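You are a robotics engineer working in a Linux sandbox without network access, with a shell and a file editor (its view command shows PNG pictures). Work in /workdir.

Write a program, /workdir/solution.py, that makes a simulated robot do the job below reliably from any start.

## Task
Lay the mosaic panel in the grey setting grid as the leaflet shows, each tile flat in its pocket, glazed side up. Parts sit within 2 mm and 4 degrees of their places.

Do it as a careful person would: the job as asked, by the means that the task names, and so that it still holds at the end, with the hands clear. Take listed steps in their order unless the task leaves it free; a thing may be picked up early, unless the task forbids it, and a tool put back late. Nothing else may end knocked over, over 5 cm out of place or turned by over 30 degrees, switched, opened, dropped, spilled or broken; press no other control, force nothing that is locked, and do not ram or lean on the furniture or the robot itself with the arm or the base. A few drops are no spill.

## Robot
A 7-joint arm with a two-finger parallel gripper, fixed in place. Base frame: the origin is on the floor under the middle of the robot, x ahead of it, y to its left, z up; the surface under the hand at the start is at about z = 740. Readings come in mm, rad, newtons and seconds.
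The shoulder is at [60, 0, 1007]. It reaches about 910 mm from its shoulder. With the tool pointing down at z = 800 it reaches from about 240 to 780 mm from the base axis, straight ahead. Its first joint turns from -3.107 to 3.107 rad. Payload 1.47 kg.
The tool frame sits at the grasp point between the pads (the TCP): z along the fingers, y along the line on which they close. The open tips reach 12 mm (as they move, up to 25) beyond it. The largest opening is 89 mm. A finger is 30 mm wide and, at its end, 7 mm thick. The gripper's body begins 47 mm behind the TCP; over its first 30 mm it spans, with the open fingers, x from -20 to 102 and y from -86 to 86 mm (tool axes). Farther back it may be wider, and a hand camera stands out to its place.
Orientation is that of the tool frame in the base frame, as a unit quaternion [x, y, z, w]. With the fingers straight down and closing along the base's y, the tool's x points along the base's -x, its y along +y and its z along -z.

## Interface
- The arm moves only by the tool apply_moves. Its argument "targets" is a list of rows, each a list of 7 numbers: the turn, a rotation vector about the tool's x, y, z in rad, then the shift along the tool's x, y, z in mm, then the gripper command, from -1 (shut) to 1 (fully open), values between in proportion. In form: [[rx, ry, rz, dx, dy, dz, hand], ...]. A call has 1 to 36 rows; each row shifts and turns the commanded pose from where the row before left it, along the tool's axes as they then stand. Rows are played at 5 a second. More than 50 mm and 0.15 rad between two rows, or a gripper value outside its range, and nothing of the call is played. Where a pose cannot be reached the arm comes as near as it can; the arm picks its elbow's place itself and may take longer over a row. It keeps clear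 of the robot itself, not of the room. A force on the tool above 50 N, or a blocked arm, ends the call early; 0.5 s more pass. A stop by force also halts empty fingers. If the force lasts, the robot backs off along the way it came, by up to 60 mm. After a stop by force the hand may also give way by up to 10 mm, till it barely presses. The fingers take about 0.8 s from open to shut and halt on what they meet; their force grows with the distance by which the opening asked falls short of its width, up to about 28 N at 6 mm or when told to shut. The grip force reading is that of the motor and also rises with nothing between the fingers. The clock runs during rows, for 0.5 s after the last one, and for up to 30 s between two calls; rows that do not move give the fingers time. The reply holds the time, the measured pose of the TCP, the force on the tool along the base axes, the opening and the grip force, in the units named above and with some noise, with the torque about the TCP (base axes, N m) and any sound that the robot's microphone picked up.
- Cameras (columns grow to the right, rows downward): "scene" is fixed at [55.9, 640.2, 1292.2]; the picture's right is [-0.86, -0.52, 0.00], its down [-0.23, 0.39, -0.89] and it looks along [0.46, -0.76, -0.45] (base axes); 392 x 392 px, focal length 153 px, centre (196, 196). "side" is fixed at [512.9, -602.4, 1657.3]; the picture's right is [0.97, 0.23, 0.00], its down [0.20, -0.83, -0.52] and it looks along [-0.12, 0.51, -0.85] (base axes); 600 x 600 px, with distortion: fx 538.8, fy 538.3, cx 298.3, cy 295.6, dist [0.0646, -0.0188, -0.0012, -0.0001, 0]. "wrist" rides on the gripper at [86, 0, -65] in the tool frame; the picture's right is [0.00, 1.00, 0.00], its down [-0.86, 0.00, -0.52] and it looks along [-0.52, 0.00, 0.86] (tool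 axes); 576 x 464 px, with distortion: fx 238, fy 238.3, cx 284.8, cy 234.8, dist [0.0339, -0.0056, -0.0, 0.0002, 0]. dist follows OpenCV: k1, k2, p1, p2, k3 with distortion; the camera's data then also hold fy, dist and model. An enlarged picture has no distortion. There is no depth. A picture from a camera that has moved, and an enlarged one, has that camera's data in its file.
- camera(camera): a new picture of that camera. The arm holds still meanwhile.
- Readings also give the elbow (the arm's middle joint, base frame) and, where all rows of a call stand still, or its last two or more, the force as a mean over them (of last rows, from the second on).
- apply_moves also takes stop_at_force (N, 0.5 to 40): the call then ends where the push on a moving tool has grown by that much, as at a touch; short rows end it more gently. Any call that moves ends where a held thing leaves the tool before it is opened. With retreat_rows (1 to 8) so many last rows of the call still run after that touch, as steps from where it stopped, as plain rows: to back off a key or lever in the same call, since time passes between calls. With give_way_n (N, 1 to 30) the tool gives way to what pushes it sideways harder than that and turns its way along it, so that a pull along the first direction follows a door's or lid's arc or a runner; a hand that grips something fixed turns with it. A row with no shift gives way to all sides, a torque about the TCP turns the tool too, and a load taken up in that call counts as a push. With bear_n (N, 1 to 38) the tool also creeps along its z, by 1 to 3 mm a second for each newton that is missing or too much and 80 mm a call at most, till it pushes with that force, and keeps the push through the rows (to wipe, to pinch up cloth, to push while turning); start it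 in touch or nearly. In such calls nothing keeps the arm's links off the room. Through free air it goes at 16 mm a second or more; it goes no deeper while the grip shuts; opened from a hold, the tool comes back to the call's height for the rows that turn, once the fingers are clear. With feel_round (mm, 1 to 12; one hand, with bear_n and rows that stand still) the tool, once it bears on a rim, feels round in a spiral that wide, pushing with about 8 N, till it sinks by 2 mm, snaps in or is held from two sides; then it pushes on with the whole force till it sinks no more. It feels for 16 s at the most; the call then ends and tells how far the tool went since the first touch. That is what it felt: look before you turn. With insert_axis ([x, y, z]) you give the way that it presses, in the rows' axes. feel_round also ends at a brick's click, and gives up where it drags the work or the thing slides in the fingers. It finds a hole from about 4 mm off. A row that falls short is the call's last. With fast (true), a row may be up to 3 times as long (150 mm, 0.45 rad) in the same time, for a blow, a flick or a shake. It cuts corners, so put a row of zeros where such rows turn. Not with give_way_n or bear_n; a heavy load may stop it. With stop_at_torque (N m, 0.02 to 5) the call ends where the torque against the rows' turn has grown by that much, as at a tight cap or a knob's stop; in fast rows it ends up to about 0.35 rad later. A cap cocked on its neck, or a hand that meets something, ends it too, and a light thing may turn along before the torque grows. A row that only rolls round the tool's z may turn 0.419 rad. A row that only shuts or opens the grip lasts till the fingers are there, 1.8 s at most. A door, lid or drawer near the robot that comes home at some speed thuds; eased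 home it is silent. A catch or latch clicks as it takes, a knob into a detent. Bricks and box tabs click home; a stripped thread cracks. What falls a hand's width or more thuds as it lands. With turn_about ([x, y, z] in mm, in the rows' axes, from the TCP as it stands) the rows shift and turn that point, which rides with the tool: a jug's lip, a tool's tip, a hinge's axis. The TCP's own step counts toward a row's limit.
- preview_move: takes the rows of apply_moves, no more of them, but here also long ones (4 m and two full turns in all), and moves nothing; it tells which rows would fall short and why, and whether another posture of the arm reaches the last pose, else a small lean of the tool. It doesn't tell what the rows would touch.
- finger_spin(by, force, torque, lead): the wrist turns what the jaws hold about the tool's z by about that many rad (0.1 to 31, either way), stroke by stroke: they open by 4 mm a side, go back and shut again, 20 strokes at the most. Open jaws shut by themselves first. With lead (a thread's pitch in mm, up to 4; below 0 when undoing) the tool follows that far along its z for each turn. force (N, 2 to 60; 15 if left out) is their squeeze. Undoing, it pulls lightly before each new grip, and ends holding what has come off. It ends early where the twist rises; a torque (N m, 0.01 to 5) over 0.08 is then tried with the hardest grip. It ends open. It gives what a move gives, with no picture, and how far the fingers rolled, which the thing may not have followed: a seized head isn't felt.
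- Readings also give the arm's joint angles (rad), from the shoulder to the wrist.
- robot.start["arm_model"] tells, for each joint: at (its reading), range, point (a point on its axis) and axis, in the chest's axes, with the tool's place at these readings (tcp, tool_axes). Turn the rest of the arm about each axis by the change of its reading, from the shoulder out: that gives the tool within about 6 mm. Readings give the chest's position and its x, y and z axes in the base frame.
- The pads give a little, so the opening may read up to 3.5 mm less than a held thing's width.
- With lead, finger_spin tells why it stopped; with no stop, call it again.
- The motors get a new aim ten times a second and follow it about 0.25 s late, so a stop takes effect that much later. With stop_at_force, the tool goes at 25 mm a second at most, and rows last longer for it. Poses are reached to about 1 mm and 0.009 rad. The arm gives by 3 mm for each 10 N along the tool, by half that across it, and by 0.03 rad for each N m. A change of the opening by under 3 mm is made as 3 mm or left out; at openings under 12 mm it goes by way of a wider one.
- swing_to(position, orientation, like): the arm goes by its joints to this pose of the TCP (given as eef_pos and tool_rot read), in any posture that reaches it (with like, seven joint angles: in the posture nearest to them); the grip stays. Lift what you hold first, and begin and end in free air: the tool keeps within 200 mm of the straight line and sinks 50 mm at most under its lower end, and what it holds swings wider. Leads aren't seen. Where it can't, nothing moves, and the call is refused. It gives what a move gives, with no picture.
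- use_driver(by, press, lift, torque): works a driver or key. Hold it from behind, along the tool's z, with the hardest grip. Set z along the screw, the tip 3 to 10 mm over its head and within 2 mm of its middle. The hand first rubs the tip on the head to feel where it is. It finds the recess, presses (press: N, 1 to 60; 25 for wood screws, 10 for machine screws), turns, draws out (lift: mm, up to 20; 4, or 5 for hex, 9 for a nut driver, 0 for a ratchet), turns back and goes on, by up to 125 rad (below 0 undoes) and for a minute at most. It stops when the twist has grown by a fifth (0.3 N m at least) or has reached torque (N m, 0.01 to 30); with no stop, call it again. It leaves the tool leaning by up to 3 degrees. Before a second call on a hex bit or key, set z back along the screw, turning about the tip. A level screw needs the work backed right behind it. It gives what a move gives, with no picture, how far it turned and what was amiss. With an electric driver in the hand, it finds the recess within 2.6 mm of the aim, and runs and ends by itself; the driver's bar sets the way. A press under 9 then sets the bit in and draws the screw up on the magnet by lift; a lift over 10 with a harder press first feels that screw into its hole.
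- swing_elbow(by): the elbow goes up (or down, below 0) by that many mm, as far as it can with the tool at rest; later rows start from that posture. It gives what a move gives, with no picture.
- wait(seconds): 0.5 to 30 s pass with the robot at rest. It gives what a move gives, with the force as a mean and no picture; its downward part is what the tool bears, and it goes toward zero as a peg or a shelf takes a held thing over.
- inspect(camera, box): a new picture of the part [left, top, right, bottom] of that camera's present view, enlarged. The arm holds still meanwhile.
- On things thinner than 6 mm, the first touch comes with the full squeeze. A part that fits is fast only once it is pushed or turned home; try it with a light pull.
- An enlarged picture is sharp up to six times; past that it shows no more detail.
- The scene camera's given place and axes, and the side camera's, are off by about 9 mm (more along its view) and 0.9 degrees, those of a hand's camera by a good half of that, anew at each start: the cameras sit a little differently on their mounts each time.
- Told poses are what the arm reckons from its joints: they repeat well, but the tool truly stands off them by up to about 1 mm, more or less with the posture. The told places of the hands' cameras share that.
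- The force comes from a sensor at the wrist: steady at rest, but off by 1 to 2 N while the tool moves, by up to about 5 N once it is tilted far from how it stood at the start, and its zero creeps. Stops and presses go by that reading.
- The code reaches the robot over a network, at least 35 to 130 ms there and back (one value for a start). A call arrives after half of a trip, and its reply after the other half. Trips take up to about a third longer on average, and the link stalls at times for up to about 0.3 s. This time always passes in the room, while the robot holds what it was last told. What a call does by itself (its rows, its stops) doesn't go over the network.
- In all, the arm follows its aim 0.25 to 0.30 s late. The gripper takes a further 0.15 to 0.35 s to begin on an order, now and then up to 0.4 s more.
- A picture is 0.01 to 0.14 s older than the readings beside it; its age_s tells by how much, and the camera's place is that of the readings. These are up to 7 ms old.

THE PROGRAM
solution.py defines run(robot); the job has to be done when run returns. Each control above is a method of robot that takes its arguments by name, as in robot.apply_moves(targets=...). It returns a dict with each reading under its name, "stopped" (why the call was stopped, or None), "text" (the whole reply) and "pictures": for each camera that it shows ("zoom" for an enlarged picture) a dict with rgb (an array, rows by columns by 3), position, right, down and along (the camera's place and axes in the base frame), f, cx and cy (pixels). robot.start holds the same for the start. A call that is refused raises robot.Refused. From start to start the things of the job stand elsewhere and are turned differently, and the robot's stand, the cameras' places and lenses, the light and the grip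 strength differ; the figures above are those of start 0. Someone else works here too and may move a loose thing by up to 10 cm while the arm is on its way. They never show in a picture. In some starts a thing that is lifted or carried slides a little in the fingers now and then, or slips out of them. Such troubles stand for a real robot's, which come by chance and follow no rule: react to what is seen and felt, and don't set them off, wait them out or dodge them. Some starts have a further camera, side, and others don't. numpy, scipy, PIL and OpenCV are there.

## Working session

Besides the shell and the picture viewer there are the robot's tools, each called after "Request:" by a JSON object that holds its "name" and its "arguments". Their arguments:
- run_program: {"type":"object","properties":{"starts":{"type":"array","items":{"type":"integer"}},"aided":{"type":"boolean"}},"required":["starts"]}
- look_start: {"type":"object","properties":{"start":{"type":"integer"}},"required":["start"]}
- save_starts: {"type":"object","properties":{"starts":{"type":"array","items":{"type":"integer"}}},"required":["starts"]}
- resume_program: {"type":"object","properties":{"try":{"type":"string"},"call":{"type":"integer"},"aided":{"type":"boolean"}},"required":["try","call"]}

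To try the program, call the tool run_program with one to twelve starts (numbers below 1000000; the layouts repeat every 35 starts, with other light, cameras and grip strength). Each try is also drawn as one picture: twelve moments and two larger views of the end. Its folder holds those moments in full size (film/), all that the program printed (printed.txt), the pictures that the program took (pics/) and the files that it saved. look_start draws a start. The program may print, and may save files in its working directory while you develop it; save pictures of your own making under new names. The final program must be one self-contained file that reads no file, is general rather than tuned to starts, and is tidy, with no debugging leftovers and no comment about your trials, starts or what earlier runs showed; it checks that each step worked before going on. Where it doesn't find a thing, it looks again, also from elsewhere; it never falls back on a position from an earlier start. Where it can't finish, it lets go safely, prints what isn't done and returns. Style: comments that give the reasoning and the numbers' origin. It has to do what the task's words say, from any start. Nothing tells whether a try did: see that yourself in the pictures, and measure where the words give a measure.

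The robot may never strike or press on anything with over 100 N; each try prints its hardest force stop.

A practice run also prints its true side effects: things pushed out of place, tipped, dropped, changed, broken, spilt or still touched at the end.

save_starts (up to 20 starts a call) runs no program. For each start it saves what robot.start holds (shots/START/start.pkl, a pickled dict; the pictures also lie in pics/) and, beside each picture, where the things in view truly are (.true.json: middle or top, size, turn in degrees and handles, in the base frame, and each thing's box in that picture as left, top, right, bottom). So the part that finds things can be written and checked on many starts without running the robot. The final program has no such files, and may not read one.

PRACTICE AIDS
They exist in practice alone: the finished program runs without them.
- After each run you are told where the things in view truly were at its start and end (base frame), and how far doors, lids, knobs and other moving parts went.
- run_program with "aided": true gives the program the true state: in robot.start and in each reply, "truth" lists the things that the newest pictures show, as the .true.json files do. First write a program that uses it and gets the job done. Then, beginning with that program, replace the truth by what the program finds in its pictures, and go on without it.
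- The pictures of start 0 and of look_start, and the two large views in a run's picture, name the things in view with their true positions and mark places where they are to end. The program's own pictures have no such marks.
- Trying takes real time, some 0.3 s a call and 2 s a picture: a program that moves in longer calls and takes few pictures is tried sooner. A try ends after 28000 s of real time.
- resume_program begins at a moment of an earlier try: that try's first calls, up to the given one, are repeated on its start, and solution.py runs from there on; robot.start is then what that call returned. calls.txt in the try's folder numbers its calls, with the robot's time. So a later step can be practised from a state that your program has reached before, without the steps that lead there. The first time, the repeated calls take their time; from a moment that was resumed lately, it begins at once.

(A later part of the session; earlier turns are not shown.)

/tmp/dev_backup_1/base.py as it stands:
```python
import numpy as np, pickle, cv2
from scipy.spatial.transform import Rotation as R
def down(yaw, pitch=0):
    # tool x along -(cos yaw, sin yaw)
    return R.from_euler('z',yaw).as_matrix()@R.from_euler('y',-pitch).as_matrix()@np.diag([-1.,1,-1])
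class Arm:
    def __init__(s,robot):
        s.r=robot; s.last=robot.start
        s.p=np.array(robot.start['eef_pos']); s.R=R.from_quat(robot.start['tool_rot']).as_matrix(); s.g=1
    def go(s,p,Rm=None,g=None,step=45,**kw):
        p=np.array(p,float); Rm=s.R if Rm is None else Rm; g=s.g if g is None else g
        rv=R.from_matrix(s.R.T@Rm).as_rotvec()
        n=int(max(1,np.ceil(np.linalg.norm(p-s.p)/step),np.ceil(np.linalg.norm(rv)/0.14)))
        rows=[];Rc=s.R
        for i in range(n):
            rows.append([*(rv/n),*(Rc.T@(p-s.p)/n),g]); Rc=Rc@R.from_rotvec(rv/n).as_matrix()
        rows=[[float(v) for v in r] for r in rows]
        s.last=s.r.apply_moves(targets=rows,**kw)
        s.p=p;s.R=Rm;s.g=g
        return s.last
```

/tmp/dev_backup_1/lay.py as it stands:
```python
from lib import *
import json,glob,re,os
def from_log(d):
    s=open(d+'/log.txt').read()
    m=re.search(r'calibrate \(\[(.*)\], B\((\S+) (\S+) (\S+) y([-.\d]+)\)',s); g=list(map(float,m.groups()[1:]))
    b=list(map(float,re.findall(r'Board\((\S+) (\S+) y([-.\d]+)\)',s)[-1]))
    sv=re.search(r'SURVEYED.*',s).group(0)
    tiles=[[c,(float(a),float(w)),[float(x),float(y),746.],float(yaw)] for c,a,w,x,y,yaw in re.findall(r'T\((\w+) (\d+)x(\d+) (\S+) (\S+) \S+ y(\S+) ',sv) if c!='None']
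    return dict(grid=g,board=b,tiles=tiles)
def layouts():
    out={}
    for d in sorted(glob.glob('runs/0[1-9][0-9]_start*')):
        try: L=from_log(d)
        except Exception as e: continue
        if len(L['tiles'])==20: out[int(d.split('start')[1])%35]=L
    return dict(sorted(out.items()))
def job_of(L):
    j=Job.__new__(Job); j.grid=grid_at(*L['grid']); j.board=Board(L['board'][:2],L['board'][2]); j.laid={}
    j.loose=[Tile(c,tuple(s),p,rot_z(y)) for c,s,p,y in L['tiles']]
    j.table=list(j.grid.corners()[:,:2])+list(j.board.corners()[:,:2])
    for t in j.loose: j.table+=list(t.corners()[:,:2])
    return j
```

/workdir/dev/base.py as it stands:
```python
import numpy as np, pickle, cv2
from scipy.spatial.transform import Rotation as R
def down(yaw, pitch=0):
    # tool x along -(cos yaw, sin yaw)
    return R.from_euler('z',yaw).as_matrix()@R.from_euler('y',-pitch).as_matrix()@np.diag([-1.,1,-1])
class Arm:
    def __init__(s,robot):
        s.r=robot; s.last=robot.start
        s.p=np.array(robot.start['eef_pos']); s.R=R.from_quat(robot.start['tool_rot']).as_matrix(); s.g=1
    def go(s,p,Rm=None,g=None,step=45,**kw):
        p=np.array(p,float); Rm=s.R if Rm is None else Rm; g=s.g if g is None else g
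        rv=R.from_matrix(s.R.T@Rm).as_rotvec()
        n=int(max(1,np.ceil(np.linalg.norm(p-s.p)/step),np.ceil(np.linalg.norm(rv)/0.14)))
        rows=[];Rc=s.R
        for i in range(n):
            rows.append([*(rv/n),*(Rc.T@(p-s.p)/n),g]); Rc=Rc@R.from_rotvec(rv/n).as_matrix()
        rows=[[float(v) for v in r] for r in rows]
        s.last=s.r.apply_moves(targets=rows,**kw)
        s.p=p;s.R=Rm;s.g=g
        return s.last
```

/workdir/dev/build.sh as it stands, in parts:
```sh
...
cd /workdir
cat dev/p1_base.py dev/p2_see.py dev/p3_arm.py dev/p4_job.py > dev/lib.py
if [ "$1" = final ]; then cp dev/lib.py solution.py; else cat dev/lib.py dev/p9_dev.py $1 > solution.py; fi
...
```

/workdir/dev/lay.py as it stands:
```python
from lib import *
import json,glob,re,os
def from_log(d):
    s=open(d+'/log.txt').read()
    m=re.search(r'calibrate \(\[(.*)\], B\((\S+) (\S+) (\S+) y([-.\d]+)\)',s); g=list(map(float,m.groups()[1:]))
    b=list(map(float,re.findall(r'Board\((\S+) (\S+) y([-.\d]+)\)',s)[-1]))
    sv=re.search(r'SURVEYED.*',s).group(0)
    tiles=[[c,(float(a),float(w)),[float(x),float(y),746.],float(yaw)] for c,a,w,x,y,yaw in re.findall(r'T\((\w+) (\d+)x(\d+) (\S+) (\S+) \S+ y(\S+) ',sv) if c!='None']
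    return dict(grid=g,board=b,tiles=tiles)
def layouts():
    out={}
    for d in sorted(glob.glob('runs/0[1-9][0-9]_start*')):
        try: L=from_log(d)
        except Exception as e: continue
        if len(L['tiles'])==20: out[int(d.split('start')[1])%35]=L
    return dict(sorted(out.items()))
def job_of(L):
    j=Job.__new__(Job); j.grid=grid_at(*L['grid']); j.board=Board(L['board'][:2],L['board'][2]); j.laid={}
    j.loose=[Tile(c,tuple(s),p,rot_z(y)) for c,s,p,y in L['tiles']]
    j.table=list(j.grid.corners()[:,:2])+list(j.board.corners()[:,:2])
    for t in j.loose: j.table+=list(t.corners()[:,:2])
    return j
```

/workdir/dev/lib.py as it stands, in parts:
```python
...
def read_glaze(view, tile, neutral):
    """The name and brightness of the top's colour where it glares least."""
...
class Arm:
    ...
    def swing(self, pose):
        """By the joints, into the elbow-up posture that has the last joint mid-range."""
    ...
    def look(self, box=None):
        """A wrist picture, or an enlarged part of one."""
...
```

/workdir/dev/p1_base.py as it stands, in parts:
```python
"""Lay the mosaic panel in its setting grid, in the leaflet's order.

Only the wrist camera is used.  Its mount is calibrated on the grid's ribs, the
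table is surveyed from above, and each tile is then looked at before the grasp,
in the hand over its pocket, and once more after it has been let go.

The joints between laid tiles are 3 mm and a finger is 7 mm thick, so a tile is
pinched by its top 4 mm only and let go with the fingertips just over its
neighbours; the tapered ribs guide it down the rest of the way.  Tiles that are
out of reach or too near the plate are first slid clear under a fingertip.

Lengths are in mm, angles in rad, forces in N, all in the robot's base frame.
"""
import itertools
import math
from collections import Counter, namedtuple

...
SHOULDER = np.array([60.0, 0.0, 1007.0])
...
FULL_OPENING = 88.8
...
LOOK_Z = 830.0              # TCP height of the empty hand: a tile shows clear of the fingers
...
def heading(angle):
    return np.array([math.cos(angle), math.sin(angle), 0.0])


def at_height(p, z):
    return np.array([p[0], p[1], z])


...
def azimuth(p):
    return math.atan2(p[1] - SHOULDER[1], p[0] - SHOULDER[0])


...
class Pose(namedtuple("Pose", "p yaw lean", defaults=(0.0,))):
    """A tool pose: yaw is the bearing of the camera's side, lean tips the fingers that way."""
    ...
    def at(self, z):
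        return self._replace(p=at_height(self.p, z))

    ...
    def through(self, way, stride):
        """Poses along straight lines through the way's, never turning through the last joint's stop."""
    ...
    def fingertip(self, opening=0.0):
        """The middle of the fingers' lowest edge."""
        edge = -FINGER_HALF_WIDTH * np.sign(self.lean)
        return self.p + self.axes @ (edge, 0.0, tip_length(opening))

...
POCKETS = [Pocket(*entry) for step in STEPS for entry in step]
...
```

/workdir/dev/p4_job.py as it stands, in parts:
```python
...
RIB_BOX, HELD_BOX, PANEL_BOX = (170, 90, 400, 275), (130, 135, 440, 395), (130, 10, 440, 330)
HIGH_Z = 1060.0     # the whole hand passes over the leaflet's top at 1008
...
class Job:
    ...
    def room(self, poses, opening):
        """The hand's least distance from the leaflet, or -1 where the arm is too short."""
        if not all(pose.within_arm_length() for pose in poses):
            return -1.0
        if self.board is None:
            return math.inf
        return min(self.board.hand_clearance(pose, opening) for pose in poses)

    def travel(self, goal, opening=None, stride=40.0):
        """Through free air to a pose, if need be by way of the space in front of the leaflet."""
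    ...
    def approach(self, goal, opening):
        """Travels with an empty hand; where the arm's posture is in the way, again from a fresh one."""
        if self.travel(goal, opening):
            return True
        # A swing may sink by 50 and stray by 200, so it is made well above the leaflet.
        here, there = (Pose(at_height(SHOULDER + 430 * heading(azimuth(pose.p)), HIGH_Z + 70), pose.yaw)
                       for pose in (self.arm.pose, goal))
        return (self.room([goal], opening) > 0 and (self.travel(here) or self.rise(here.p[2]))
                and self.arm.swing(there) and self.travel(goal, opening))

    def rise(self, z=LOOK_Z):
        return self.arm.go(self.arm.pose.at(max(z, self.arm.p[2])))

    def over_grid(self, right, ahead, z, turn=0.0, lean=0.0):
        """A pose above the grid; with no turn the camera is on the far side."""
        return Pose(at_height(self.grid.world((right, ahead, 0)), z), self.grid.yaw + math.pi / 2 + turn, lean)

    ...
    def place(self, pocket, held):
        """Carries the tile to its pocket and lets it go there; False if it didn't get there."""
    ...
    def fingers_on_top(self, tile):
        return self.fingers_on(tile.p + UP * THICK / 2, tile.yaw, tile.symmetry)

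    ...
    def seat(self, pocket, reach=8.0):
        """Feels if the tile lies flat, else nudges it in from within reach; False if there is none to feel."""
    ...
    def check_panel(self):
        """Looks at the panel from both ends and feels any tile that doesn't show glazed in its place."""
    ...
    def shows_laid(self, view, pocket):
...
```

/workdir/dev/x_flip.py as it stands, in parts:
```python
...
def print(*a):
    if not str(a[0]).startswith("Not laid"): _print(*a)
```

```bash
cd /workdir; sed -n 331,640p dev/p4_job.py
```

```text
            # The pads fix all but a slide along and down them and a tilt between them.
            free, free_share = fit_tile([view], guess, {0: (10, 0.5), 2: (6, 0.5), 4: (0.2, 0.02)},
                                        (4, 0.3, 2.0, 0.003, 0.03, 0.003))
            if free_share > share + 0.08:
                tile = free
        return held.placed((tile.p - arm.p) @ arm.R, arm.R.T @ tile.R)

    def place(self, pocket, held):
        """Carries the tile to its pocket and lets it go there; False if it didn't get there."""
        arm, width = self.arm, held.size[1]
        pose = self.release_pose(held, pocket.tile(self.grid))
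        if not (self.travel(pose.at(CARRY_Z), stride=30.0) and self.holds(width)):
            return False
        arm.go(pose, stride=5.0, stop_at_force=BUMP_FORCE)
        for attempt in range(4):
            if not self.holds(width):
                return False
            view = arm.look(HELD_BOX)
            held = self.check_hold(view, held)
            tile = held.placed(arm.p + arm.R @ held.p, arm.R @ held.R)
            pose = self.release_pose(held, pocket.tile(refit_grid(view, self.grid, [tile, *self.laid.values()])))
            near = arm.arrived and np.linalg.norm(pose.p - arm.p) < 2.5
            if not near:
                clear = max(arm.p[2], pose.p[2]) + 4
                arm.go(arm.pose.at(clear), pose.at(clear), pose.at(clear))
                arm.go(pose, stride=2.0, stop_at_force=BUMP_FORCE)
            if arm.settle(pose, held.corners()) and near:
                break
        if not self.holds(width):
            return False
        # Barely open, the pads guide the tile down to the ribs; opened wide they would let it veer.
        arm.open_to(width + 1.2)
        arm.open_to(width + 5)
        self.rise(pose.p[2] + 12)
        return True

    def fingers_on(self, point, yaw, symmetry=math.pi):
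        """The pose that has the shut fingers on a point, lengthwise to a bearing, with the least turn."""
        yaw = self.arm.pose.yaw + wrap(yaw - self.arm.pose.yaw, symmetry)
        if abs(wrap(yaw - azimuth(point))) > MAX_ROLL:
            yaw += math.pi
        return Pose.touching(point, yaw, 0.0)

    def fingers_on_top(self, tile):
        return self.fingers_on(tile.p + UP * THICK / 2, tile.yaw, tile.symmetry)

    def nudge(self, target, axis, reach):
        """Sweeps the fingertips in from two opposite sides, up to where the tile's edges belong.

        They pass 1.2 over the laid tiles, so they meet only an edge that stands 4.5 proud on
        a rib, and lose it as it drops in.  Long sides are swept at both ends to take out a turn.
        """
        arm, outward, sideways = self.arm, target.R[:, axis], target.R[:, 1 - axis]
        station = target.half[1 - axis] - 8
        for side, offset in itertools.product((-1, 1), (-station, station) if station > 10 else (0,)):
            point = target.p + side * (target.half[axis] + FINGER_HALF_WIDTH) * outward + offset * sideways
            end = self.fingers_on(at_height(point, target.top + 1.2), target.yaw + axis * math.pi / 2)
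            start = end._replace(p=end.p + side * reach * outward)
            above = start.at(start.p[2] + THICK + 3)
            if arm.go(above):
                arm.go(start, start, end, stride=3.0, stop_at_force=BUMP_FORCE)
            arm.go(above)

    def seat(self, pocket, reach=8.0):
        """Feels if the tile lies flat, else nudges it in from within reach; False if there is none to feel."""
        target = pocket.tile(self.grid)
        for axis in (1, 0, 1, 0, None):
            # A touch repeats to 0.3, and with one edge on a rib a tile is 2.5 proud under the fingers.
            proud = self.arm.touch(self.fingers_on_top(target))
            self.rise(CARRY_Z)
            if proud is not None and abs(proud) < 1.0:
                self.laid[pocket] = target
            if pocket in self.laid or proud is None or proud < 0 or axis is None:
                break
            self.nudge(target, axis, reach)
        self.rise()
        return proud is not None

    # -------------------------------------------------------------- after a slip

    def put_aside(self, held):
        """Sets the held tile down on the nearest bare spot, with room to turn it over if it needs that."""
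        arm, width = self.arm, held.size[1]
        self.rise(CARRY_Z + held.height)
        spots = plan_points(at_height(self.grid.p, TABLE_Z + held.height / 2), self.grid.yaw,
                            np.arange(-450, 451, 15), np.arange(-240, 241, 15)).reshape(-1, 3)
        spots = [spot for spot in sorted(spots, key=lambda p: gap(p, arm.p))
                 if NEAREST_REACH + 30 < gap(spot, SHOULDER) < UPRIGHT_REACH - 30 and self.on_table([spot])
                 and all(box.distance(spot) > 20 for box in (self.grid, *self.loose))]
        for room, spot, roll in itertools.product((22, 13, 6), spots, (0.0, 1.65, 0.35, -0.35, 1.3, 2.0)):
            pose = Pose(spot, azimuth(spot) + math.copysign(1, arm.pose.roll) * roll)
            tile, pose = held.placed(spot, rot_z(pose.yaw)), pose._replace(p=spot - pose.axes @ held.p)
            if (tile.clear_of((self.grid, *self.loose), room) and self.room([pose], width + 8) > 20
                    and (held.glaze_up or room == 6 or self.plan_turn(tile, spare=3.0))
                    and (self.travel(pose.at(arm.p[2]), stride=30.0) or not self.holds(width))):
                break
        if self.holds(width):
            low = TABLE_Z + held.height / 2 + held.p[2]
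            arm.go(arm.pose.at(low - 2), stride=4.0, stop_at_force=TOUCH_FORCE + 1)
            arm.open_to(width + 8)
        self.rise(LOOK_Z + held.height - THICK)

    def plan_turn(self, tile, spare=0.0):
        """How to roll a face-down or upright tile over where it is on the table, if there is room."""
        flat = tile.height == THICK
        for quarter in range(4):
            along, across = tile.size[::-1] if quarter % 2 else tile.size
            yaw, tall = tile.yaw + quarter * math.pi / 2, max(along, tile.height)
            ahead, axes = heading(yaw), rot_z(yaw)
            foot = at_height(tile.p - (along - THICK) / 2 * ahead, TABLE_Z)     # where it stands upright
            push = Pose.touching(foot - (THICK / 2 + FINGER_HALF_WIDTH + 5) * ahead + UP * (tall - 8), yaw, 0.0)
            bed = Box(foot + tall / 2 * ahead, axes, ((tall + THICK) / 2, across / 2, 0))
            if not (along == (max(tile.size) if flat else THICK) and self.on_table([foot, foot + tall * ahead])
                    and abs(push.roll) < MAX_ROLL and bed.clear_of((self.grid, *self.loose), 2 + spare)):
                continue
            if not flat:
                if self.grid.distance(push.p) > 20 + spare and self.room([push], 0.0) > 20 + spare:
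                    return Turn(None, None, push)
                continue
            # Taken 10 from its end at this lean, the hand clears the table by 20 before and after a
            # quarter turn, so its lane has to be off the plate.  The lane runs sideways to the arm:
            # along it, the wrist would have to pass through its straight pose.
            take = Pose.touching(foot + 4 * ahead + 2 * UP, yaw, 0.87)
            turned = rot(np.cross(UP, ahead) * math.pi / 2) @ (take.p - at_height(tile.p, TABLE_Z + THICK / 2))
            stand = Pose(foot + UP * tall / 2 + turned, yaw, take.lean - math.pi / 2)
            jaws = Box(foot, axes, (FINGER_HALF_WIDTH, across / 2 + 4 + FINGER_THICK, 0))
            if (abs(abs(push.roll) - 1.65) < 0.5 - spare / 50 and jaws.clear_of(self.loose, 1 + spare)
                    and Box(foot + 15 * ahead, axes, (145, 35, 0)).clear_of([self.grid], spare)
                    and self.room([take, stand, push], across + 8) > 15 + spare and self.arm.can_go(take, stand, push)):
                return Turn(Grasp(take, along, across, across + 8), stand, push)
        return None

    def turn_over(self, tile, turn):
        """Stands a face-down tile on its end, and tips an upright one over."""
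        arm, (grasp, stand, push) = self.arm, turn
        above = push.at(push.p[2] + 30)
        if tile.height == THICK:
            # Lifted by 45 more than it will stand, its far end swings 15 clear of the table.
            if not (self.approach(grasp.pose.at(LOOK_Z), grasp.opening) and self.grip(tile, grasp, stand.p[2] + 45)):
                return
            upright = arm.go(stand.at(stand.p[2] + 15))
            rest = stand if upright else grasp.pose
            arm.go(rest.at(arm.p[2]), rest.at(rest.p[2] - 2), stride=3.0, stop_at_force=TOUCH_FORCE + 1)
            arm.open_to(grasp.opening)
            if not (self.rise(above.p[2]) and upright):
                return
        if self.approach(above, 0.0) and arm.go(push, stride=5.0, stop_at_force=BUMP_FORCE):
            # It is past its balance after 11; rising with its back keeps it from sliding instead.
            arm.go(push._replace(p=push.p + 24 * heading(push.yaw) + 9 * UP), stride=3.0, stop_at_force=BUMP_FORCE)

    def drag_clear(self, tile, target):
        """Draws a tile that can't be grasped up to 40 toward its pocket, or away if it lies off the plate."""
        start = self.fingers_on_top(tile)
        way = at_height(target.p - tile.p if self.grid.distance(tile.p) < 0 else tile.p - self.grid.p, 0)
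        if self.approach(start.at(LOOK_Z + tile.height - THICK), 0.0) and self.arm.touch(start) is not None:
            self.arm.drag(start._replace(p=start.p + way * min(1.0, 40 / (np.linalg.norm(way) + 0.1))))

    def recover(self, pocket, place):
        """Sees to a tile lost near a place, till it is seated or lies glaze up on the table; False if not."""
        target, decoys = pocket.tile(self.grid), []
        for attempt in range(12):
            self.rise()
            # A second picture from 90 to the side gives the height at which the tile lies.
            views = [self.observe() for aside in (0, -90)
                     if self.look_down_on(place + aside * heading(azimuth(place)), (1.5, -1.5, 0.0)[attempt % 3])]
            if pocket.kind not in self.lacking():
                return True
            known = [tile for tile in (*self.loose, *self.laid.values(), *decoys) if tile.glaze_up]
            tile = find_stray(views, pocket.kind, place, known, self.board, self.neutral)
            if tile is None:
                if attempt == 2:
                    self.survey()
                place = next((t.p for t in self.loose if t.colour == CLAY and self.on_table([t.p])), place)
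                continue
            self.loose = [t for t in self.loose if t.colour not in (None, CLAY) or t.clearance(tile) > -4]
            place, overhang, decoys = tile.p, target.distance(tile.corners()).max(), []
            grasp = next(filter(None, (self.plan_grasp(tile, self.loose, bite) for bite in (8, 5, 2))), None)
            turn = None if tile.glaze_up else self.plan_turn(tile)
            if turn:
                self.turn_over(tile, turn)
            elif tile.glaze_up and overhang < 12 and (grasp is None or attempt < 2):
                if self.approach(self.fingers_on_top(target).at(LOOK_Z), 0.0) and not self.seat(pocket, overhang + 7):
                    decoys = [target]       # in shade, the empty pocket passes for a grey tile
                if pocket in self.laid:
                    return True
            elif grasp is None:
                self.drag_clear(tile, target)
            elif self.approach(grasp.pose.at(LOOK_Z + tile.height - THICK), grasp.opening):
                held = self.grip(tile, grasp, CARRY_Z + tile.height)
                if held:
                    self.put_aside(held)
                    place = self.arm.p
        return False

    # -------------------------------------------------------------- the whole panel

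    def lay(self, pocket):
        """Fetches a tile for the pocket and lays it, with a few tries."""
        for attempt in range(7):
            # With a tile unaccounted for, another may have been taken for the wrong colour.
            if self.lacking() - self.missed:
                self.survey()
            grasps = {tile: self.plan_grasp(tile, self.others(tile), spare=tile.spare)
                      for tile in self.loose if tile.kind == pocket.kind}
            if not grasps:
                self.missed.clear()
                return
            # A tile that can be taken as it lies goes first: that makes room for the others.
            tile = min(grasps, key=lambda t: (t.setbacks + 1.5 * (grasps[t] is None), gap(t.p, self.arm.p)))
            if grasps[tile] is None:
                tile.setbacks += not self.slide(tile)
                continue
            held = self.pick(tile, grasps[tile])
            if held is None:
                tile.setbacks += 1
                if pocket.kind in self.lacking() - self.missed:     # it was moved, or fell back askew
                    self.recover(pocket, tile.p)
            else:
                if self.place(pocket, held):
                    self.seat(pocket)
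                elif self.holds(held.size[1]):
                    self.put_aside(held)
                if pocket not in self.laid and not self.recover(pocket, self.arm.p):
                    raise Trouble("a tile slipped from the fingers and couldn't be retrieved")
            if pocket in self.laid:
                return

    def check_panel(self):
        """Looks at the panel from both ends and feels any tile that doesn't show glazed in its place."""
        doubtful = set(self.laid)
        for turn in (1.57, -1.57):
            if self.approach(self.over_grid(63 * np.sign(turn), 0, 900, turn, lean=0.3), FULL_OPENING):
                view = self.arm.look(PANEL_BOX)
                doubtful -= {pocket for pocket in doubtful if self.shows_laid(view, pocket)}
        for pocket in sorted(doubtful, key=POCKETS.index):
            if self.approach(self.fingers_on_top(self.laid[pocket]).at(LOOK_Z), 0.0):
                del self.laid[pocket]
                self.seat(pocket)

    def shows_laid(self, view, pocket):
        target = self.laid[pocket]
        tile, share = fit_tile([view], target, {0: (5, 0.5), 1: (5, 0.5), 5: (0.09, 0.03)},
                               (3, 3, 1.5, 0.05, 0.05, 0.04),
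                               [tile for tile in self.laid.values() if tile is not target], sunk=True)
        # On a rib a tile stands 2.2 higher in its middle and at least 1.3 to one side.
        return (share > 0.7 and np.linalg.norm(tile.p - target.p) < 1.7 and tile.tilt < 0.04
                and read_glaze(view, target, self.neutral)[0] == pocket.colour)

    def lay_steps(self):
        """The leaflet's steps in their order; within a step, a tile that gives trouble may wait."""
        for number, step in enumerate(STEPS):
            pockets = [pocket for pocket in POCKETS if (pocket.colour, *pocket.cells) in step]
            for pocket in pockets * 3:
                if pocket not in self.laid:
                    self.lay(pocket)
            if not all(pocket in self.laid for pocket in pockets):
                raise Trouble("step %d of the leaflet couldn't be finished" % (number + 2))

    def work(self):
        self.find_grid()
        views = self.find_leaflet()
        self.calibrate_camera()
        self.calibrate_height()
        for view in views:
            view.set_mount(self.arm.mount)
        self.board = find_board(views, self.grid, self.neutral) or self.board
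        self.table += list(self.grid.corners()[:, :2]) + list(self.board.corners()[:, :2])
        self.survey(least=3)
        for attempt in range(3):
            self.lay_steps()
            self.check_panel()
            if len(self.laid) == len(POCKETS):
                return

    def withdraw(self):
        """Sets down whatever is held and takes the open hand up, clear of the work."""
        arm = self.arm
        if arm.opening == 0 and arm.width > 10:
            self.put_aside(Tile(None, (2 * PITCH, arm.width), (0, 0, tip_length(arm.width)), HAND_DOWN))
        self.rise(900.0)
        arm.open_to(FULL_OPENING)


def run(robot):
    job = Job(robot)
    for stage in (job.work, job.withdraw):
        try:
            stage()
        except (Trouble, robot.Refused) as trouble:
            print("Stopped:", trouble)
    missing = [str(pocket) for pocket in POCKETS if pocket not in job.laid]
    print("Not laid: " + "; ".join(missing) if missing else "All %d tiles lie flat in their pockets." % len(POCKETS))
```

```bash
cd /workdir; ls runs | tail -20; for s in 44 61; do echo == $s; grep -v "\. at\|picture\|fit \|refit\|tiles V" runs/019_start$s/log.txt | cut -c1-170 | grep -c CANNOT; done; grep -v "\. at\|picture\|fit \|refit\|tiles V" runs/019_start61/log.txt | cut -c1-150 | awk '!/CANNOT/' | head -70
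```

```text
016_start49
016_start51
016_start56
016_start57
016_start59
016_start60
016_start61
016_start63
016_start64
016_start65
016_start71
016_start74
017_start49
017_start57
017_start71
018_start49
019_start36
019_start44
019_start49
019_start61
== 44
1
== 61
98
   5.7 #6 board Board(548 509 y-0.785)
  20.7 #21 calibrate ([8.11 -2.63 -4.57 -6.24 10.87 11.15], B(435.59 363.64 752.00 y-0.7869))
  36.8 #25 < touch P(417.2 382.1 776.4 y0.784 l0.000) = 0.00
  37.8 #26 board Board(560 498 y-0.787)
  37.8 #26 > survey
  46.8 #35 < survey = None
  46.8 #35 SURVEYED 20 lacking {} (T(blue 49x49 94.3 674.4 746.0 y2.763 t0.000), T(blue 49x23 114.3 477.2 746.0 y1.845 t0.000), T(grey 49x23 186.5 393
  46.8 #35 > pick T(grey 49x23 340.3 256.3 746.0 y2.114 t0.000) G(P(340.3 256.3 768.3 y2.114 l0.000) 49/23 open 35)
  57.5 #43 < pick = T(grey 49x23 0.2 -0.0 22.4 y0.000 t0.000)
  57.5 #43 > put_aside T(clay 49x23 0.2 -0.0 22.4 y0.000 t0.000)
  65.7 #50 < put_aside = None
  67.5 #54 UPSET T(grey 49x23 340.1 247.2 746.0 y2.366 t0.000) grid
  67.5 #54 > turn_over T(grey 49x23 340.1 247.2 746.0 y2.366 t0.000) (G(P(356.8 230.7 769.2 y2.366 l0.870) 49/23 open 31), P(336.7 250.5 788.0 y2.366 
  89.1 #68 < turn_over = None
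  91.2 #72 FLIPPED T(clay 49x23 330.4 256.6 745.9 y2.366 t0.000)
  91.2 #72 > pick T(clay 49x23 330.4 256.6 745.9 y2.366 t0.000) G(P(330.4 256.6 768.3 y5.507 l0.000) 49/23 open 35)
 102.8 #79 < pick = T(clay 49x23 0.3 -0.0 22.2 y0.000 t0.000)
 106.2 #82 > recover the grey 49 x 23 tile at column 4, row 2 [405.90 325.80 795.40]
 112.8 #89  STRAY (V15, V16) T(clay 49x23 406.4 323.7 764.2 y0.117 t0.022)
 125.8 #95  > put_aside T(clay 49x23 -0.4 0.0 22.4 y0.000 t0.000)
 135.2 #102  < put_aside = None
 139.6 #109  STRAY (V17, V18) T(clay 49x23 319.4 290.3 745.1 y2.327 t0.030)
 139.6 #110  > turn_over T(clay 49x23 319.4 290.3 745.1 y2.327 t0.030) (G(P(335.5 273.2 769.2 y2.327 l0.870) 49/23 open 31), P(316.1 293.7 788.0 y2.32
 171.0 #126  < turn_over = None
 177.9 #134 < recover = True
 177.9 #134 > pick T(blue 49x49 573.2 28.5 746.0 y1.887 t0.000) G(P(573.2 28.5 766.1 y6.600 l0.000) 49/49 open 61)
 188.1 #141 < pick = T(blue 49x49 -0.1 0.0 20.5 y0.000 t0.000)
 188.1 #141 > put_aside T(clay 49x49 -0.1 0.0 20.5 y0.000 t0.000)
 199.5 #154 < put_aside = None
 201.0 #158 UPSET T(blue 49x49 573.1 34.5 746.0 y1.366 t0.000) end
 201.0 #158 > turn_over T(blue 49x49 573.1 34.5 746.0 y1.366 t0.000) (G(P(568.4 11.5 769.2 y1.366 l0.870) 49/49 open 57), P(574.1 39.1 788.0 y1.366 l-
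 218.3 #168 < turn_over = None
 218.3 #168 > recover the blue 49 x 49 tile at column 9, row 2 [572.40 34.80 829.80]
 224.3 #175  STRAY (V23, V24) T(blue 49x12 568.7 14.9 764.0 y2.941 t0.015 H49)
 224.3 #175  > turn_over T(blue 49x12 568.7 14.9 764.0 y2.941 t0.015 H49) (None, None, P(563.5 -10.6 805.4 y7.654 l0.000))
 234.0 #180  < turn_over = None
 236.1 #187  TRAVEL-FAILED P(562.4 77.6 900.0 y-1.471 l0.300)
 236.1 #192  TRAVEL-FAILED P(489.8 11.4 1130.0 y1.371 l0.000)
 239.5 #198  TRAVEL-FAILED P(472.4 75.0 900.0 y-1.471 l0.300)
 239.5 #203  TRAVEL-FAILED P(489.9 10.8 1130.0 y1.371 l0.000)
 241.2 #204  STRAY () None
 247.8 #212  STRAY (V25, V26) T(clay 49x49 574.4 44.6 745.6 y2.934 t0.046)
 258.3 #220  > put_aside T(clay 49x49 -0.2 -0.0 19.8 y0.000 t0.000)
 262.3 #246   TRAVEL-FAILED P(573.0 55.7 818.0 y-1.542 l0.000)
 264.7 #264   TRAVEL-FAILED P(562.4 45.1 818.0 y-1.560 l0.000)
 272.1 #270  < put_aside = None
 279.7 #278  STRAY (V27, V28) T(clay 49x49 562.8 44.5 745.6 y2.887 t0.048)
 279.7 #279  > turn_over T(clay 49x49 562.8 44.5 745.6 y2.887 t0.048) (G(P(568.7 67.2 769.2 y4.458 l0.870) 49/49 open 57), P(561.6 39.9 788.0 y4.458 l
 283.1 #285   TRAVEL-FAILED P(568.7 67.2 830.0 y4.458 l0.870)
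 283.1 #290   TRAVEL-FAILED P(489.2 -26.1 1130.0 y1.588 l0.000)
 286.0 #291  < turn_over = None
 286.9 #297  TRAVEL-FAILED P(552.8 106.7 900.0 y-1.412 l0.300)
 286.9 #302  TRAVEL-FAILED P(489.2 -25.6 1130.0 y1.586 l0.000)
 288.6 #308  TRAVEL-FAILED P(463.1 98.8 900.0 y-1.412 l0.300)
 288.6 #313  TRAVEL-FAILED P(489.2 -25.5 1130.0 y1.586 l0.000)
 290.3 #314  STRAY () None
 298.1 #322  STRAY (V29, V30) T(clay 49x49 562.8 45.1 745.8 y1.318 t0.013)
 298.1 #323  > turn_over T(clay 49x49 562.8 45.1 745.8 y1.318 t0.013) (G(P(556.9 22.3 769.2 y1.318 l0.870) 49/49 open 57), P(563.9 49.6 788.0 y1.318 l
 323.3 #337  < turn_over = None
 329.2 #345 < recover = True
 329.2 #345 > pick T(grey 49x23 312.1 296.2 745.9 y2.324 t0.000) G(P(312.1 296.2 768.3 y2.324 l0.000) 49/23 open 35)
 337.8 #352 < pick = T(grey 49x23 -0.3 0.0 22.1 y0.000 t0.000)
 337.8 #352 > put_aside T(clay 49x23 -0.3 0.0 22.1 y0.000 t0.000)
 346.0 #360 < put_aside = None
 347.9 #365 UPSET T(grey 49x23 308.2 279.1 746.0 y2.483 t0.000) grid
 347.9 #365 > turn_over T(grey 49x23 308.2 279.1 746.0 y2.483 t0.000) (G(P(289.6 293.4 769.2 y5.625 l0.870) 49/23 open 31), P(311.9 276.2 788.0 y5.625
 374.9 #379 < turn_over = None
 381.4 #383 FLIPPED T(clay 49x23 317.0 272.5 745.9 y2.490 t0.000)
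 381.4 #383 > pick T(clay 49x23 317.0 272.5 745.9 y2.490 t0.000) G(P(317.0 272.5 768.3 y5.632 l0.000) 49/23 open 35)
 392.8 #390 < pick = T(clay 49x23 -0.1 -0.0 22.5 y0.000 t0.000)
```

```bash
cd /workdir; awk '$1>=218 && $1<=300' runs/019_start61/log.txt | grep -v "picture\|fit \|refit\|tiles V" | cut -c1-210 | awk '/CANNOT/{c++; if(c>2) next} !/CANNOT/{c=0} {print}' | head -90
```

```text
 218.3 #168  . at P(571.9 37.4 865.4 y1.371 l-0.691) err [-0.70 -0.30 -10.00] w 57.10 F [-0.10 -0.10 0.40] elb 1033 q7 1.84 NOT-ARRIVED 
 218.3 #168 < turn_over = None
 218.3 #168 > recover the blue 49 x 49 tile at column 9, row 2 [572.40 34.80 829.80]
 220.1 #169  . at P(571.0 37.9 866.1 y1.370 l-0.693) err [-0.90 0.50 0.70] w 57.10 F [0.10 -0.20 -0.10] elb 1035 q7 1.84  
 222.6 #171  . at P(572.1 -27.3 900.6 y1.569 l0.294) err [-0.11 0.90 0.60] w 88.70 F [0.00 -0.10 0.00] elb 1160 q7 0.99  
 224.3 #174  . at P(481.6 -33.6 900.6 y1.568 l0.298) err [-0.82 0.70 0.60] w 88.70 F [0.00 -0.20 0.10] elb 1230 q7 0.79  
 224.3 #175  STRAY (V23, V24) T(blue 49x12 568.7 14.9 764.0 y2.941 t0.015 H49)
 224.3 #175  > turn_over T(blue 49x12 568.7 14.9 764.0 y2.941 t0.015 H49) (None, None, P(563.5 -10.6 805.4 y7.654 l0.000))
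 227.7 #176   . at P(482.0 -34.1 900.5 y1.569 l0.298) err [-0.01 -0.15 0.20] w 88.70 F [-0.20 0.00 0.00] elb 1233 q7 0.83  
 229.6 #178   . at P(564.3 -10.3 835.7 y1.371 l0.007) err [0.80 0.25 0.30] w 0.00 F [-0.10 -0.20 0.10] elb 1154 q7 1.26  
 231.6 #179   . at P(563.5 -10.9 805.4 y1.368 l-0.003) err [0.00 -0.35 0.00] w 0.00 F [-0.20 -0.10 0.10] elb 1145 q7 1.24  
 234.0 #180   . at P(568.2 13.5 814.8 y1.371 l-0.004) err [-0.07 0.53 0.40] w 0.00 F [-0.20 -0.20 0.10] elb 1145 q7 1.31  
 234.0 #180  < turn_over = None
 234.9 #181  . at P(567.7 13.7 830.0 y1.371 l-0.002) err [-0.50 0.20 0.00] w 0.00 F [0.00 -0.10 -0.10] elb 1148 q7 1.32  
 236.1 #182  . at P(568.5 13.5 830.0 y1.371 l-0.002) err [0.55 -0.10 0.00] w 0.00 F [-0.30 -0.20 0.20] elb 1164 q7 1.50  
 236.1 #183  CANNOT (P(562.4 77.6 900.0 y-1.471 l0.300))
 236.1 #184  CANNOT (P(568.5 13.5 830.0 y1.371 l-0.002), P(562.4 77.6 900.0 y-1.471 l0.300))
 236.1 #187  TRAVEL-FAILED P(562.4 77.6 900.0 y-1.471 l0.300)
 236.1 #188  CANNOT (P(489.8 11.4 1130.0 y1.371 l0.000))
 236.1 #189  CANNOT (P(568.5 13.5 830.0 y1.371 l-0.002), P(489.8 11.4 1130.0 y1.371 l0.000))
 236.1 #192  TRAVEL-FAILED P(489.8 11.4 1130.0 y1.371 l0.000)
 239.5 #193  . at P(566.2 12.7 1032.3 y1.371 l0.004) err [-2.30 -0.80 -97.70] w 0.00 F [-0.10 0.00 0.00] elb 1175 q7 1.74 NOT-ARRIVED 
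 239.5 #194  CANNOT (P(472.4 75.0 900.0 y-1.471 l0.300))
 239.5 #195  CANNOT (P(566.2 12.7 1032.3 y1.371 l0.004), P(472.4 75.0 900.0 y-1.471 l0.300))
 239.5 #198  TRAVEL-FAILED P(472.4 75.0 900.0 y-1.471 l0.300)
 239.5 #199  CANNOT (P(489.9 10.8 1130.0 y1.371 l0.000))
 239.5 #200  CANNOT (P(566.2 12.7 1032.3 y1.371 l0.004), P(489.9 10.8 1130.0 y1.371 l0.000))
 239.5 #203  TRAVEL-FAILED P(489.9 10.8 1130.0 y1.371 l0.000)
 241.2 #204  . at P(565.6 13.1 1034.8 y1.371 l0.003) err [-0.60 0.40 -95.20] w 0.00 F [-0.20 -0.20 0.10] elb 1175 q7 1.74 NOT-ARRIVED 
 241.2 #204  STRAY () None
 242.1 #205  . at P(565.6 13.1 1034.9 y1.371 l0.003) err [0.00 0.00 0.10] w 0.00 F [-0.40 -0.20 0.10] elb 1175 q7 1.74  
 245.0 #207  . at P(505.2 13.3 900.5 y0.030 l0.301) err [-0.50 0.22 0.50] w 88.70 F [-0.20 0.40 -0.20] elb 1269 q7 2.59  
 246.4 #209  . at P(505.5 12.8 900.2 y0.030 l0.301) err [0.05 -0.39 -0.05] w 88.70 F [0.00 0.00 0.00] elb 1274 q7 2.70  
 247.8 #211  . at P(415.6 10.0 899.7 y0.030 l0.301) err [-0.14 -0.44 -0.30] w 88.70 F [-0.30 -0.10 -0.20] elb 1299 q7 2.77  
 247.8 #212  STRAY (V25, V26) T(clay 49x49 574.4 44.6 745.6 y2.934 t0.046)
 247.8 #213  CANNOT (P(579.2 67.6 769.2 y4.505 l0.870), P(573.4 40.0 788.0 y4.505 l-0.701), P(583.5 88.2 805.4 y4.505 l0.000))
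 247.8 #214  CANNOT (P(569.5 21.6 769.2 y7.646 l0.870), P(575.3 49.2 788.0 y7.646 l-0.701), P(565.2 1.1 805.4 y7.646 l0.000))
 252.2 #216  . at P(574.1 45.3 829.6 y-0.208 l-0.002) err [-0.25 0.69 -0.40] w 60.90 F [-0.40 0.60 0.40] elb 1131 q7 2.91  
 253.6 #217  . at P(574.2 43.8 784.8 y-0.210 l0.000) err [-0.15 -0.81 0.07] w 60.90 F [-0.10 0.00 0.00] elb 1113 q7 2.87  
 255.1 #218  . at P(574.4 44.3 765.0 y-0.208 l0.000) err [0.05 -0.31 -0.73] w 60.90 F [0.10 -0.10 0.10] elb 1104 q7 2.85  
 256.9 #219  . at P(574.5 44.5 765.4 y-0.208 l0.000) err [0.12 0.05 0.03] w 48.70 F [0.10 -0.10 0.10] elb 1104 q7 2.85  
 258.3 #220  . at P(574.0 44.4 818.2 y-0.208 l0.002) err [-0.50 -0.10 0.20] w 48.70 F [0.00 -0.10 -0.60] elb 1122 q7 2.87  
 258.3 #220  > put_aside T(clay 49x49 -0.2 -0.0 19.8 y0.000 t0.000)
 259.1 #221   . at P(574.0 44.3 818.0 y-0.210 l0.000) err [0.00 -0.10 -0.20] w 48.70 F [0.00 0.10 -0.50] elb 1122 q7 2.87  
 259.1 #222   CANNOT (P(585.6 21.8 769.2 y1.657 l0.870), P(583.2 49.9 788.0 y1.657 l-0.701), P(587.4 0.9 805.4 y1.657 l0.000))
 259.1 #223   CANNOT (P(581.6 68.6 769.2 y4.799 l0.870), P(584.0 40.5 788.0 y4.799 l-0.701), P(579.8 89.6 805.4 y4.799 l0.000))
 262.3 #241   . at P(574.1 44.5 818.0 y-0.208 l0.000) err [0.10 0.15 -0.10] w 48.70 F [-0.30 -0.20 -0.60] elb 1138 q7 2.97  
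 262.3 #242   CANNOT (P(573.0 55.7 818.0 y-1.542 l0.000))
 262.3 #243   CANNOT (P(574.1 44.5 818.0 y-0.208 l0.000), P(573.0 55.7 818.0 y-1.542 l0.000))
 262.3 #246   TRAVEL-FAILED P(573.0 55.7 818.0 y-1.542 l0.000)
 262.3 #247   CANNOT (P(567.4 33.1 769.2 y1.329 l0.870), P(574.2 60.4 788.0 y1.329 l-0.701), P(562.4 12.6 805.4 y1.329 l0.000))
 262.3 #248   CANNOT (P(578.6 78.6 769.2 y4.471 l0.870), P(571.9 51.3 788.0 y4.471 l-0.701), P(583.7 99.1 805.4 y4.471 l0.000))
 264.7 #259   . at P(574.4 44.5 818.2 y-0.210 l0.000) err [0.35 0.08 0.15] w 48.70 F [-0.30 -0.20 -0.40] elb 1147 q7 3.05  
 264.7 #260   CANNOT (P(562.4 45.1 818.0 y-1.560 l0.000))
 264.7 #261   CANNOT (P(574.4 44.5 818.2 y-0.210 l0.000), P(562.4 45.1 818.0 y-1.560 l0.000))
 264.7 #264   TRAVEL-FAILED P(562.4 45.1 818.0 y-1.560 l0.000)
 266.1 #267   . at P(562.6 45.2 818.6 y-0.255 l0.000) err [0.03 -0.01 0.40] w 48.70 F [0.00 0.00 -0.60] elb 1158 q7 3.07  
 269.8 #268   . at P(562.9 44.9 765.5 y-0.253 l0.002) err [0.30 -0.30 1.73] w 48.70 F [-0.10 -0.10 0.90] elb 1111 q7 2.85 NOT-ARRIVED STOP stopped in row 14: the force on the tool changed by as much as was aske
 271.1 #269   . at P(562.9 44.9 765.4 y-0.253 l0.000) err [0.00 0.00 -0.10] w 57.10 F [-0.10 -0.20 0.20] elb 1111 q7 2.85  
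 272.1 #270   . at P(562.2 45.6 830.3 y-0.255 l0.002) err [-0.70 0.70 0.30] w 57.10 F [-0.10 -0.30 0.00] elb 1136 q7 2.89  
 272.1 #270  < put_aside = None
 272.9 #271  . at P(562.4 45.4 830.2 y-0.255 l0.000) err [0.20 -0.20 -0.10] w 57.10 F [-0.20 0.00 0.10] elb 1136 q7 2.89  
 274.0 #272  . at P(562.7 45.4 830.3 y-0.253 l0.000) err [0.40 -0.10 0.05] w 57.10 F [-0.20 -0.20 0.10] elb 1153 q7 3.00  
 277.7 #274  . at P(563.6 -17.0 899.4 y1.591 l0.305) err [0.16 0.39 -0.60] w 88.70 F [0.20 0.10 0.30] elb 1169 q7 0.97  
 279.7 #277  . at P(473.0 -24.9 899.8 y1.588 l0.297) err [-0.81 0.63 -0.20] w 88.70 F [0.00 -0.10 0.00] elb 1236 q7 0.78  
 279.7 #278  STRAY (V27, V28) T(clay 49x49 562.8 44.5 745.6 y2.887 t0.048)
 279.7 #279  > turn_over T(clay 49x49 562.8 44.5 745.6 y2.887 t0.048) (G(P(568.7 67.2 769.2 y4.458 l0.870) 49/49 open 57), P(561.6 39.9 788.0 y4.458 l-0.701), P(574.0 87.6 805.4 y4.458 l0.000))
 283.1 #280   . at P(473.5 -25.1 899.7 y1.588 l0.298) err [0.09 0.11 -0.20] w 88.70 F [0.00 -0.10 0.00] elb 1240 q7 0.83  
 283.1 #281   CANNOT (P(568.7 67.2 830.0 y4.458 l0.870))
 283.1 #282   CANNOT (P(473.5 -25.1 899.7 y1.588 l0.298), P(568.7 67.2 830.0 y4.458 l0.870))
 283.1 #285   TRAVEL-FAILED P(568.7 67.2 830.0 y4.458 l0.870)
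 283.1 #286   CANNOT (P(489.2 -26.1 1130.0 y1.588 l0.000))
 283.1 #287   CANNOT (P(473.5 -25.1 899.7 y1.588 l0.298), P(489.2 -26.1 1130.0 y1.588 l0.000))
 283.1 #290   TRAVEL-FAILED P(489.2 -26.1 1130.0 y1.588 l0.000)
 286.0 #291   . at P(472.7 -25.0 1099.7 y1.585 l0.301) err [-0.80 0.10 -30.30] w 88.70 F [-0.20 -0.30 0.00] elb 1260 q7 1.19 NOT-ARRIVED 
 286.0 #291  < turn_over = None
 286.9 #292  . at P(471.6 -24.5 1099.2 y1.586 l0.292) err [-1.10 0.50 -0.50] w 88.70 F [-0.10 -0.10 -0.10] elb 1260 q7 1.20  
 286.9 #293  CANNOT (P(552.8 106.7 900.0 y-1.412 l0.300))
 286.9 #294  CANNOT (P(471.6 -24.5 1099.2 y1.586 l0.292), P(552.8 106.7 900.0 y-1.412 l0.300))
 286.9 #297  TRAVEL-FAILED P(552.8 106.7 900.0 y-1.412 l0.300)
 286.9 #298  CANNOT (P(489.2 -25.6 1130.0 y1.586 l0.000))
 286.9 #299  CANNOT (P(471.6 -24.5 1099.2 y1.586 l0.292), P(489.2 -25.6 1130.0 y1.586 l0.000))
 286.9 #302  TRAVEL-FAILED P(489.2 -25.6 1130.0 y1.586 l0.000)
 288.6 #303  . at P(471.7 -24.5 1099.2 y1.586 l0.292) err [0.10 0.00 -30.80] w 88.70 F [-0.10 -0.10 0.00] elb 1260 q7 1.20 NOT-ARRIVED 
 288.6 #304  CANNOT (P(463.1 98.8 900.0 y-1.412 l0.300))
 288.6 #305  CANNOT (P(471.7 -24.5 1099.2 y1.586 l0.292), P(463.1 98.8 900.0 y-1.412 l0.300))
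 288.6 #308  TRAVEL-FAILED P(463.1 98.8 900.0 y-1.412 l0.300)
 288.6 #309  CANNOT (P(489.2 -25.5 1130.0 y1.586 l0.000))
 288.6 #310  CANNOT (P(471.7 -24.5 1099.2 y1.586 l0.292), P(489.2 -25.5 1130.0 y1.586 l0.000))
 288.6 #313  TRAVEL-FAILED P(489.2 -25.5 1130.0 y1.586 l0.000)
```

```bash
cd /workdir; python3 - <<'EOF'
import re
p='dev/p4_job.py'; s=open(p).read()
old=s[s.index("        # A swing may sink by 50 and stray by 200, so it is made well above the leaflet."):s.index("    def rise(self")]
new='''        if self.room([goal], opening) <= 0:
            return False
        arm = self.arm
        here, there = (Pose(at_height(SHOULDER + 430 * heading(azimuth(pose.p)), HIGH_Z + 70), pose.yaw)
                       for pose in (arm.pose, goal))
        high = self.travel(here) or self.rise(here.p[2])
        # A swing may sink by 50 and stray by 200, so it is made above the leaflet or far from it.
        far = arm.p[2] > 950 and self.room(arm.pose.through([there], 30.0), FULL_OPENING) > 200
        return (high or far) and arm.swing(there) and self.travel(goal, opening)

'''
s=s.replace(old,new)
old=s[s.index("    def check_panel(self):"):s.index("    def shows_laid(self")]
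new='''    def check_panel(self):
        """Looks at the panel from both ends and feels any tile that doesn't show glazed in its place."""
        views = [self.arm.look(PANEL_BOX) for turn in (1.57, -1.57)
                 if self.approach(self.over_grid(63 * np.sign(turn), 0, 900, turn, lean=0.3), FULL_OPENING)]
        for pocket in [pocket for pocket in POCKETS if pocket in self.laid]:
            if any(self.shows_laid(view, pocket) for view in views):
                continue
            # Between its neighbours a tile can't be grasped again, so a wrong face is only reported.
            colours = {read_glaze(view, self.laid[pocket], self.neutral)[0] for view in views}
            if len(colours) == 1 and colours.isdisjoint((None, pocket.colour)):
                print("Doubtful: %s looks %s." % (pocket, colours.pop()))
            if self.approach(self.fingers_on_top(self.laid[pocket]).at(LOOK_Z), 0.0):
                del self.laid[pocket]
                self.seat(pocket)

'''
s=s.replace(old,new)
open(p,'w').write(s)

p='dev/p1_base.py'; s=open(p).read()
old=s[:s.index("import itertools")]
new='''"""Lay the mosaic panel in its setting grid, in the leaflet's order.

Only the wrist camera is used.  Its mount is calibrated on the grid's ribs, the
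table is surveyed from above, and each tile is looked at again before the grasp
and in the hand over its pocket.  Tiles that are out of reach or too near the
plate are first slid clear under a fingertip.

The joints between laid tiles are 3 mm and a finger is 7 mm thick, so a tile is
let go with the fingertips just over its neighbours, and the tapered ribs guide
it down the rest of the way.  The fingers then feel whether it lies flat, and
nudge it in if it rests on a rib.  A tile that has slipped is searched for,
turned over if need be, and laid before the next one is fetched.

Lengths are in mm, angles in rad, forces in N, all in the robot's base frame.
"""
'''
s=s.replace(old,new)
open(p,'w').write(s)
EOF
grep -n "GRIP_DEPTH =\|CARRY_Z =\|LOOK_Z =" dev/p1_base.py
python3 - <<'EOF'
# heights: TCP at grasp = top - depth + tip; carried tile bottom
import numpy as np
for w,tip in ((23,25.4),(49,23.1)):
    grasp=752-9+tip
    lift=806-grasp
    print(w,"grasp z",grasp,"carried bottom",740+lift,"clear of laid tops(764)",740+lift-764, "release: tips 764.8 -> tile bottom", 764.8-3, "rib top 756.5")
EOF
grep -n "release\|< place" -m3 runs/016_start49/log.txt; grep -n -A16 "> place" -m1 runs/016_start49/log.txt | cut -c1-200
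```

```text
66:GRIP_DEPTH = 9.0            # just under the rib height: let go at the mouth of the pocket
67:LOOK_Z = 830.0              # TCP height of the empty hand: a tile shows clear of the fingers
68:CARRY_Z = 806.0             # a carried tile clears laid ones by 10, and has little to fall
23 grasp z 768.4 carried bottom 777.6 clear of laid tops(764) 13.600000000000023 release: tips 764.8 -> tile bottom 761.8 rib top 756.5
49 grasp z 766.1 carried bottom 779.9 clear of laid tops(764) 15.899999999999977 release: tips 764.8 -> tile bottom 761.8 rib top 756.5
60:  75.2 #53  < place = True
89: 104.8 #72  < place = True
118: 128.0 #91  < place = True
50:  64.1 #45  > place the green 101 x 23 tile at column 1, row 1 T(green 101x23 0.3 0.0 22.9 y0.000 t0.000)
51-  68.3 #47   . at P(529.3 -23.5 805.2 y-1.582 l0.003) err [-0.96 -0.80 -0.80] w 23.20 F [0.10 -0.20 -0.20] elb 1275 q7 1.68  
52-  69.8 #48   . at P(529.8 -22.4 789.0 y-1.579 l0.001) err [-0.46 0.30 -1.16] w 23.20 F [-0.40 0.10 -0.70] elb 1270 q7 1.70  
53-  69.8 #49   picture V12
54-  69.8 #49   fit (V12) T(green 101x23 530.1 -22.9 766.1 y-1.580 t0.002) share 0.97 d [0.22 0.33 -0.07] r [0.00 0.04 -0.07]
55-  69.8 #49   refit 13 [-0.50 -0.27 0.10] yaw 0.0
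56-  71.2 #50   . at P(529.0 -22.9 790.2 y-1.578 l0.001) err [-0.42 -0.17 -0.07] w 23.20 F [-0.20 -0.10 -0.30] elb 1270 q7 1.71  
57-  72.9 #51   . at P(528.9 -23.0 790.0 y-1.568 l0.001) err [-0.31 -0.18 -0.23] w 23.90 F [-0.20 0.00 0.20] elb 1270 q7 1.70  
58-  74.3 #52   . at P(528.9 -23.0 790.0 y-1.568 l0.001) err [-0.16 -0.09 -0.12] w 27.90 F [-0.30 0.30 0.30] elb 1270 q7 1.70  
59-  75.2 #53   . at P(529.3 -22.5 802.3 y-1.568 l0.001) err [0.40 0.50 0.03] w 27.90 F [-0.10 0.20 0.00] elb 1274 q7 1.69  
60-  75.2 #53  < place = True
61-  75.2 #53  > seat the green 101 x 23 tile at column 1, row 1
62-  76.7 #54    . at P(530.5 -22.9 803.3 y-1.578 l0.001) err [0.25 0.06 -0.10] w 0.00 F [-0.20 -0.10 0.20] elb 1274 q7 1.69  
63-  80.4 #55    . at P(530.3 -23.1 788.2 y-1.578 l0.003) err [0.05 -0.14 6.80] w 0.00 F [-0.50 -0.10 0.60] elb 1269 q7 1.71 NOT-ARRIVED STOP stopped in row 15: the force on the tool changed by as muc
64-  80.4 #55   < touch P(530.3 -23.0 788.4 y-1.578 l0.000) = -0.20
65-  81.3 #56   . at P(530.2 -23.0 805.6 y-1.578 l0.001) err [-0.10 0.10 -0.40] w 0.00 F [-0.10 -0.10 0.10] elb 1275 q7 1.69  
66-  82.2 #57   . at P(530.4 -23.0 830.3 y-1.579 l-0.004) err [0.20 0.00 0.30] w 0.00 F [-0.10 0.10 0.30] elb 1281 q7 1.64  
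```

```bash
cd /workdir; ls runs/016_start49 | grep -v "^ov_" ; for d in $(ls runs | cut -c1-3 | sort -u); do f=$(ls -d runs/${d}_* | head -1); echo -n "$d n=$(ls -d runs/${d}_* | wc -l) "; grep -h "^GRIP_DEPTH\|^PINCH" $f/*.py 2>/dev/null | head -1; echo; done; grep -n "GRIP_DEPTH" dev/x_*.py dev/base.py dev/lay.py | head
```

```text
calls.txt
film
film.png
log.txt
pics
printed.txt
solution.py
003 n=1 
004 n=1 
005 n=1 
006 n=4 
007 n=1 
008 n=1 
009 n=1 GRIP_DEPTH = 4.0            # just under the rib height: let go at the mouth of the pocket

010 n=2 GRIP_DEPTH = 9.0            # just under the rib height: let go at the mouth of the pocket

011 n=6 GRIP_DEPTH = 9.0            # just under the rib height: let go at the mouth of the pocket

012 n=12 GRIP_DEPTH = 9.0            # just under the rib height: let go at the mouth of the pocket

013 n=12 GRIP_DEPTH = 9.0            # just under the rib height: let go at the mouth of the pocket

015 n=1 GRIP_DEPTH = 9.0            # just under the rib height: let go at the mouth of the pocket

016 n=12 GRIP_DEPTH = 9.0            # just under the rib height: let go at the mouth of the pocket

017 n=3 GRIP_DEPTH = 9.0            # just under the rib height: let go at the mouth of the pocket

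018 n=1 GRIP_DEPTH = 9.0            # just under the rib height: let go at the mouth of the pocket

019 n=4 GRIP_DEPTH = 9.0            # just under the rib height: let go at the mouth of the pocket
```

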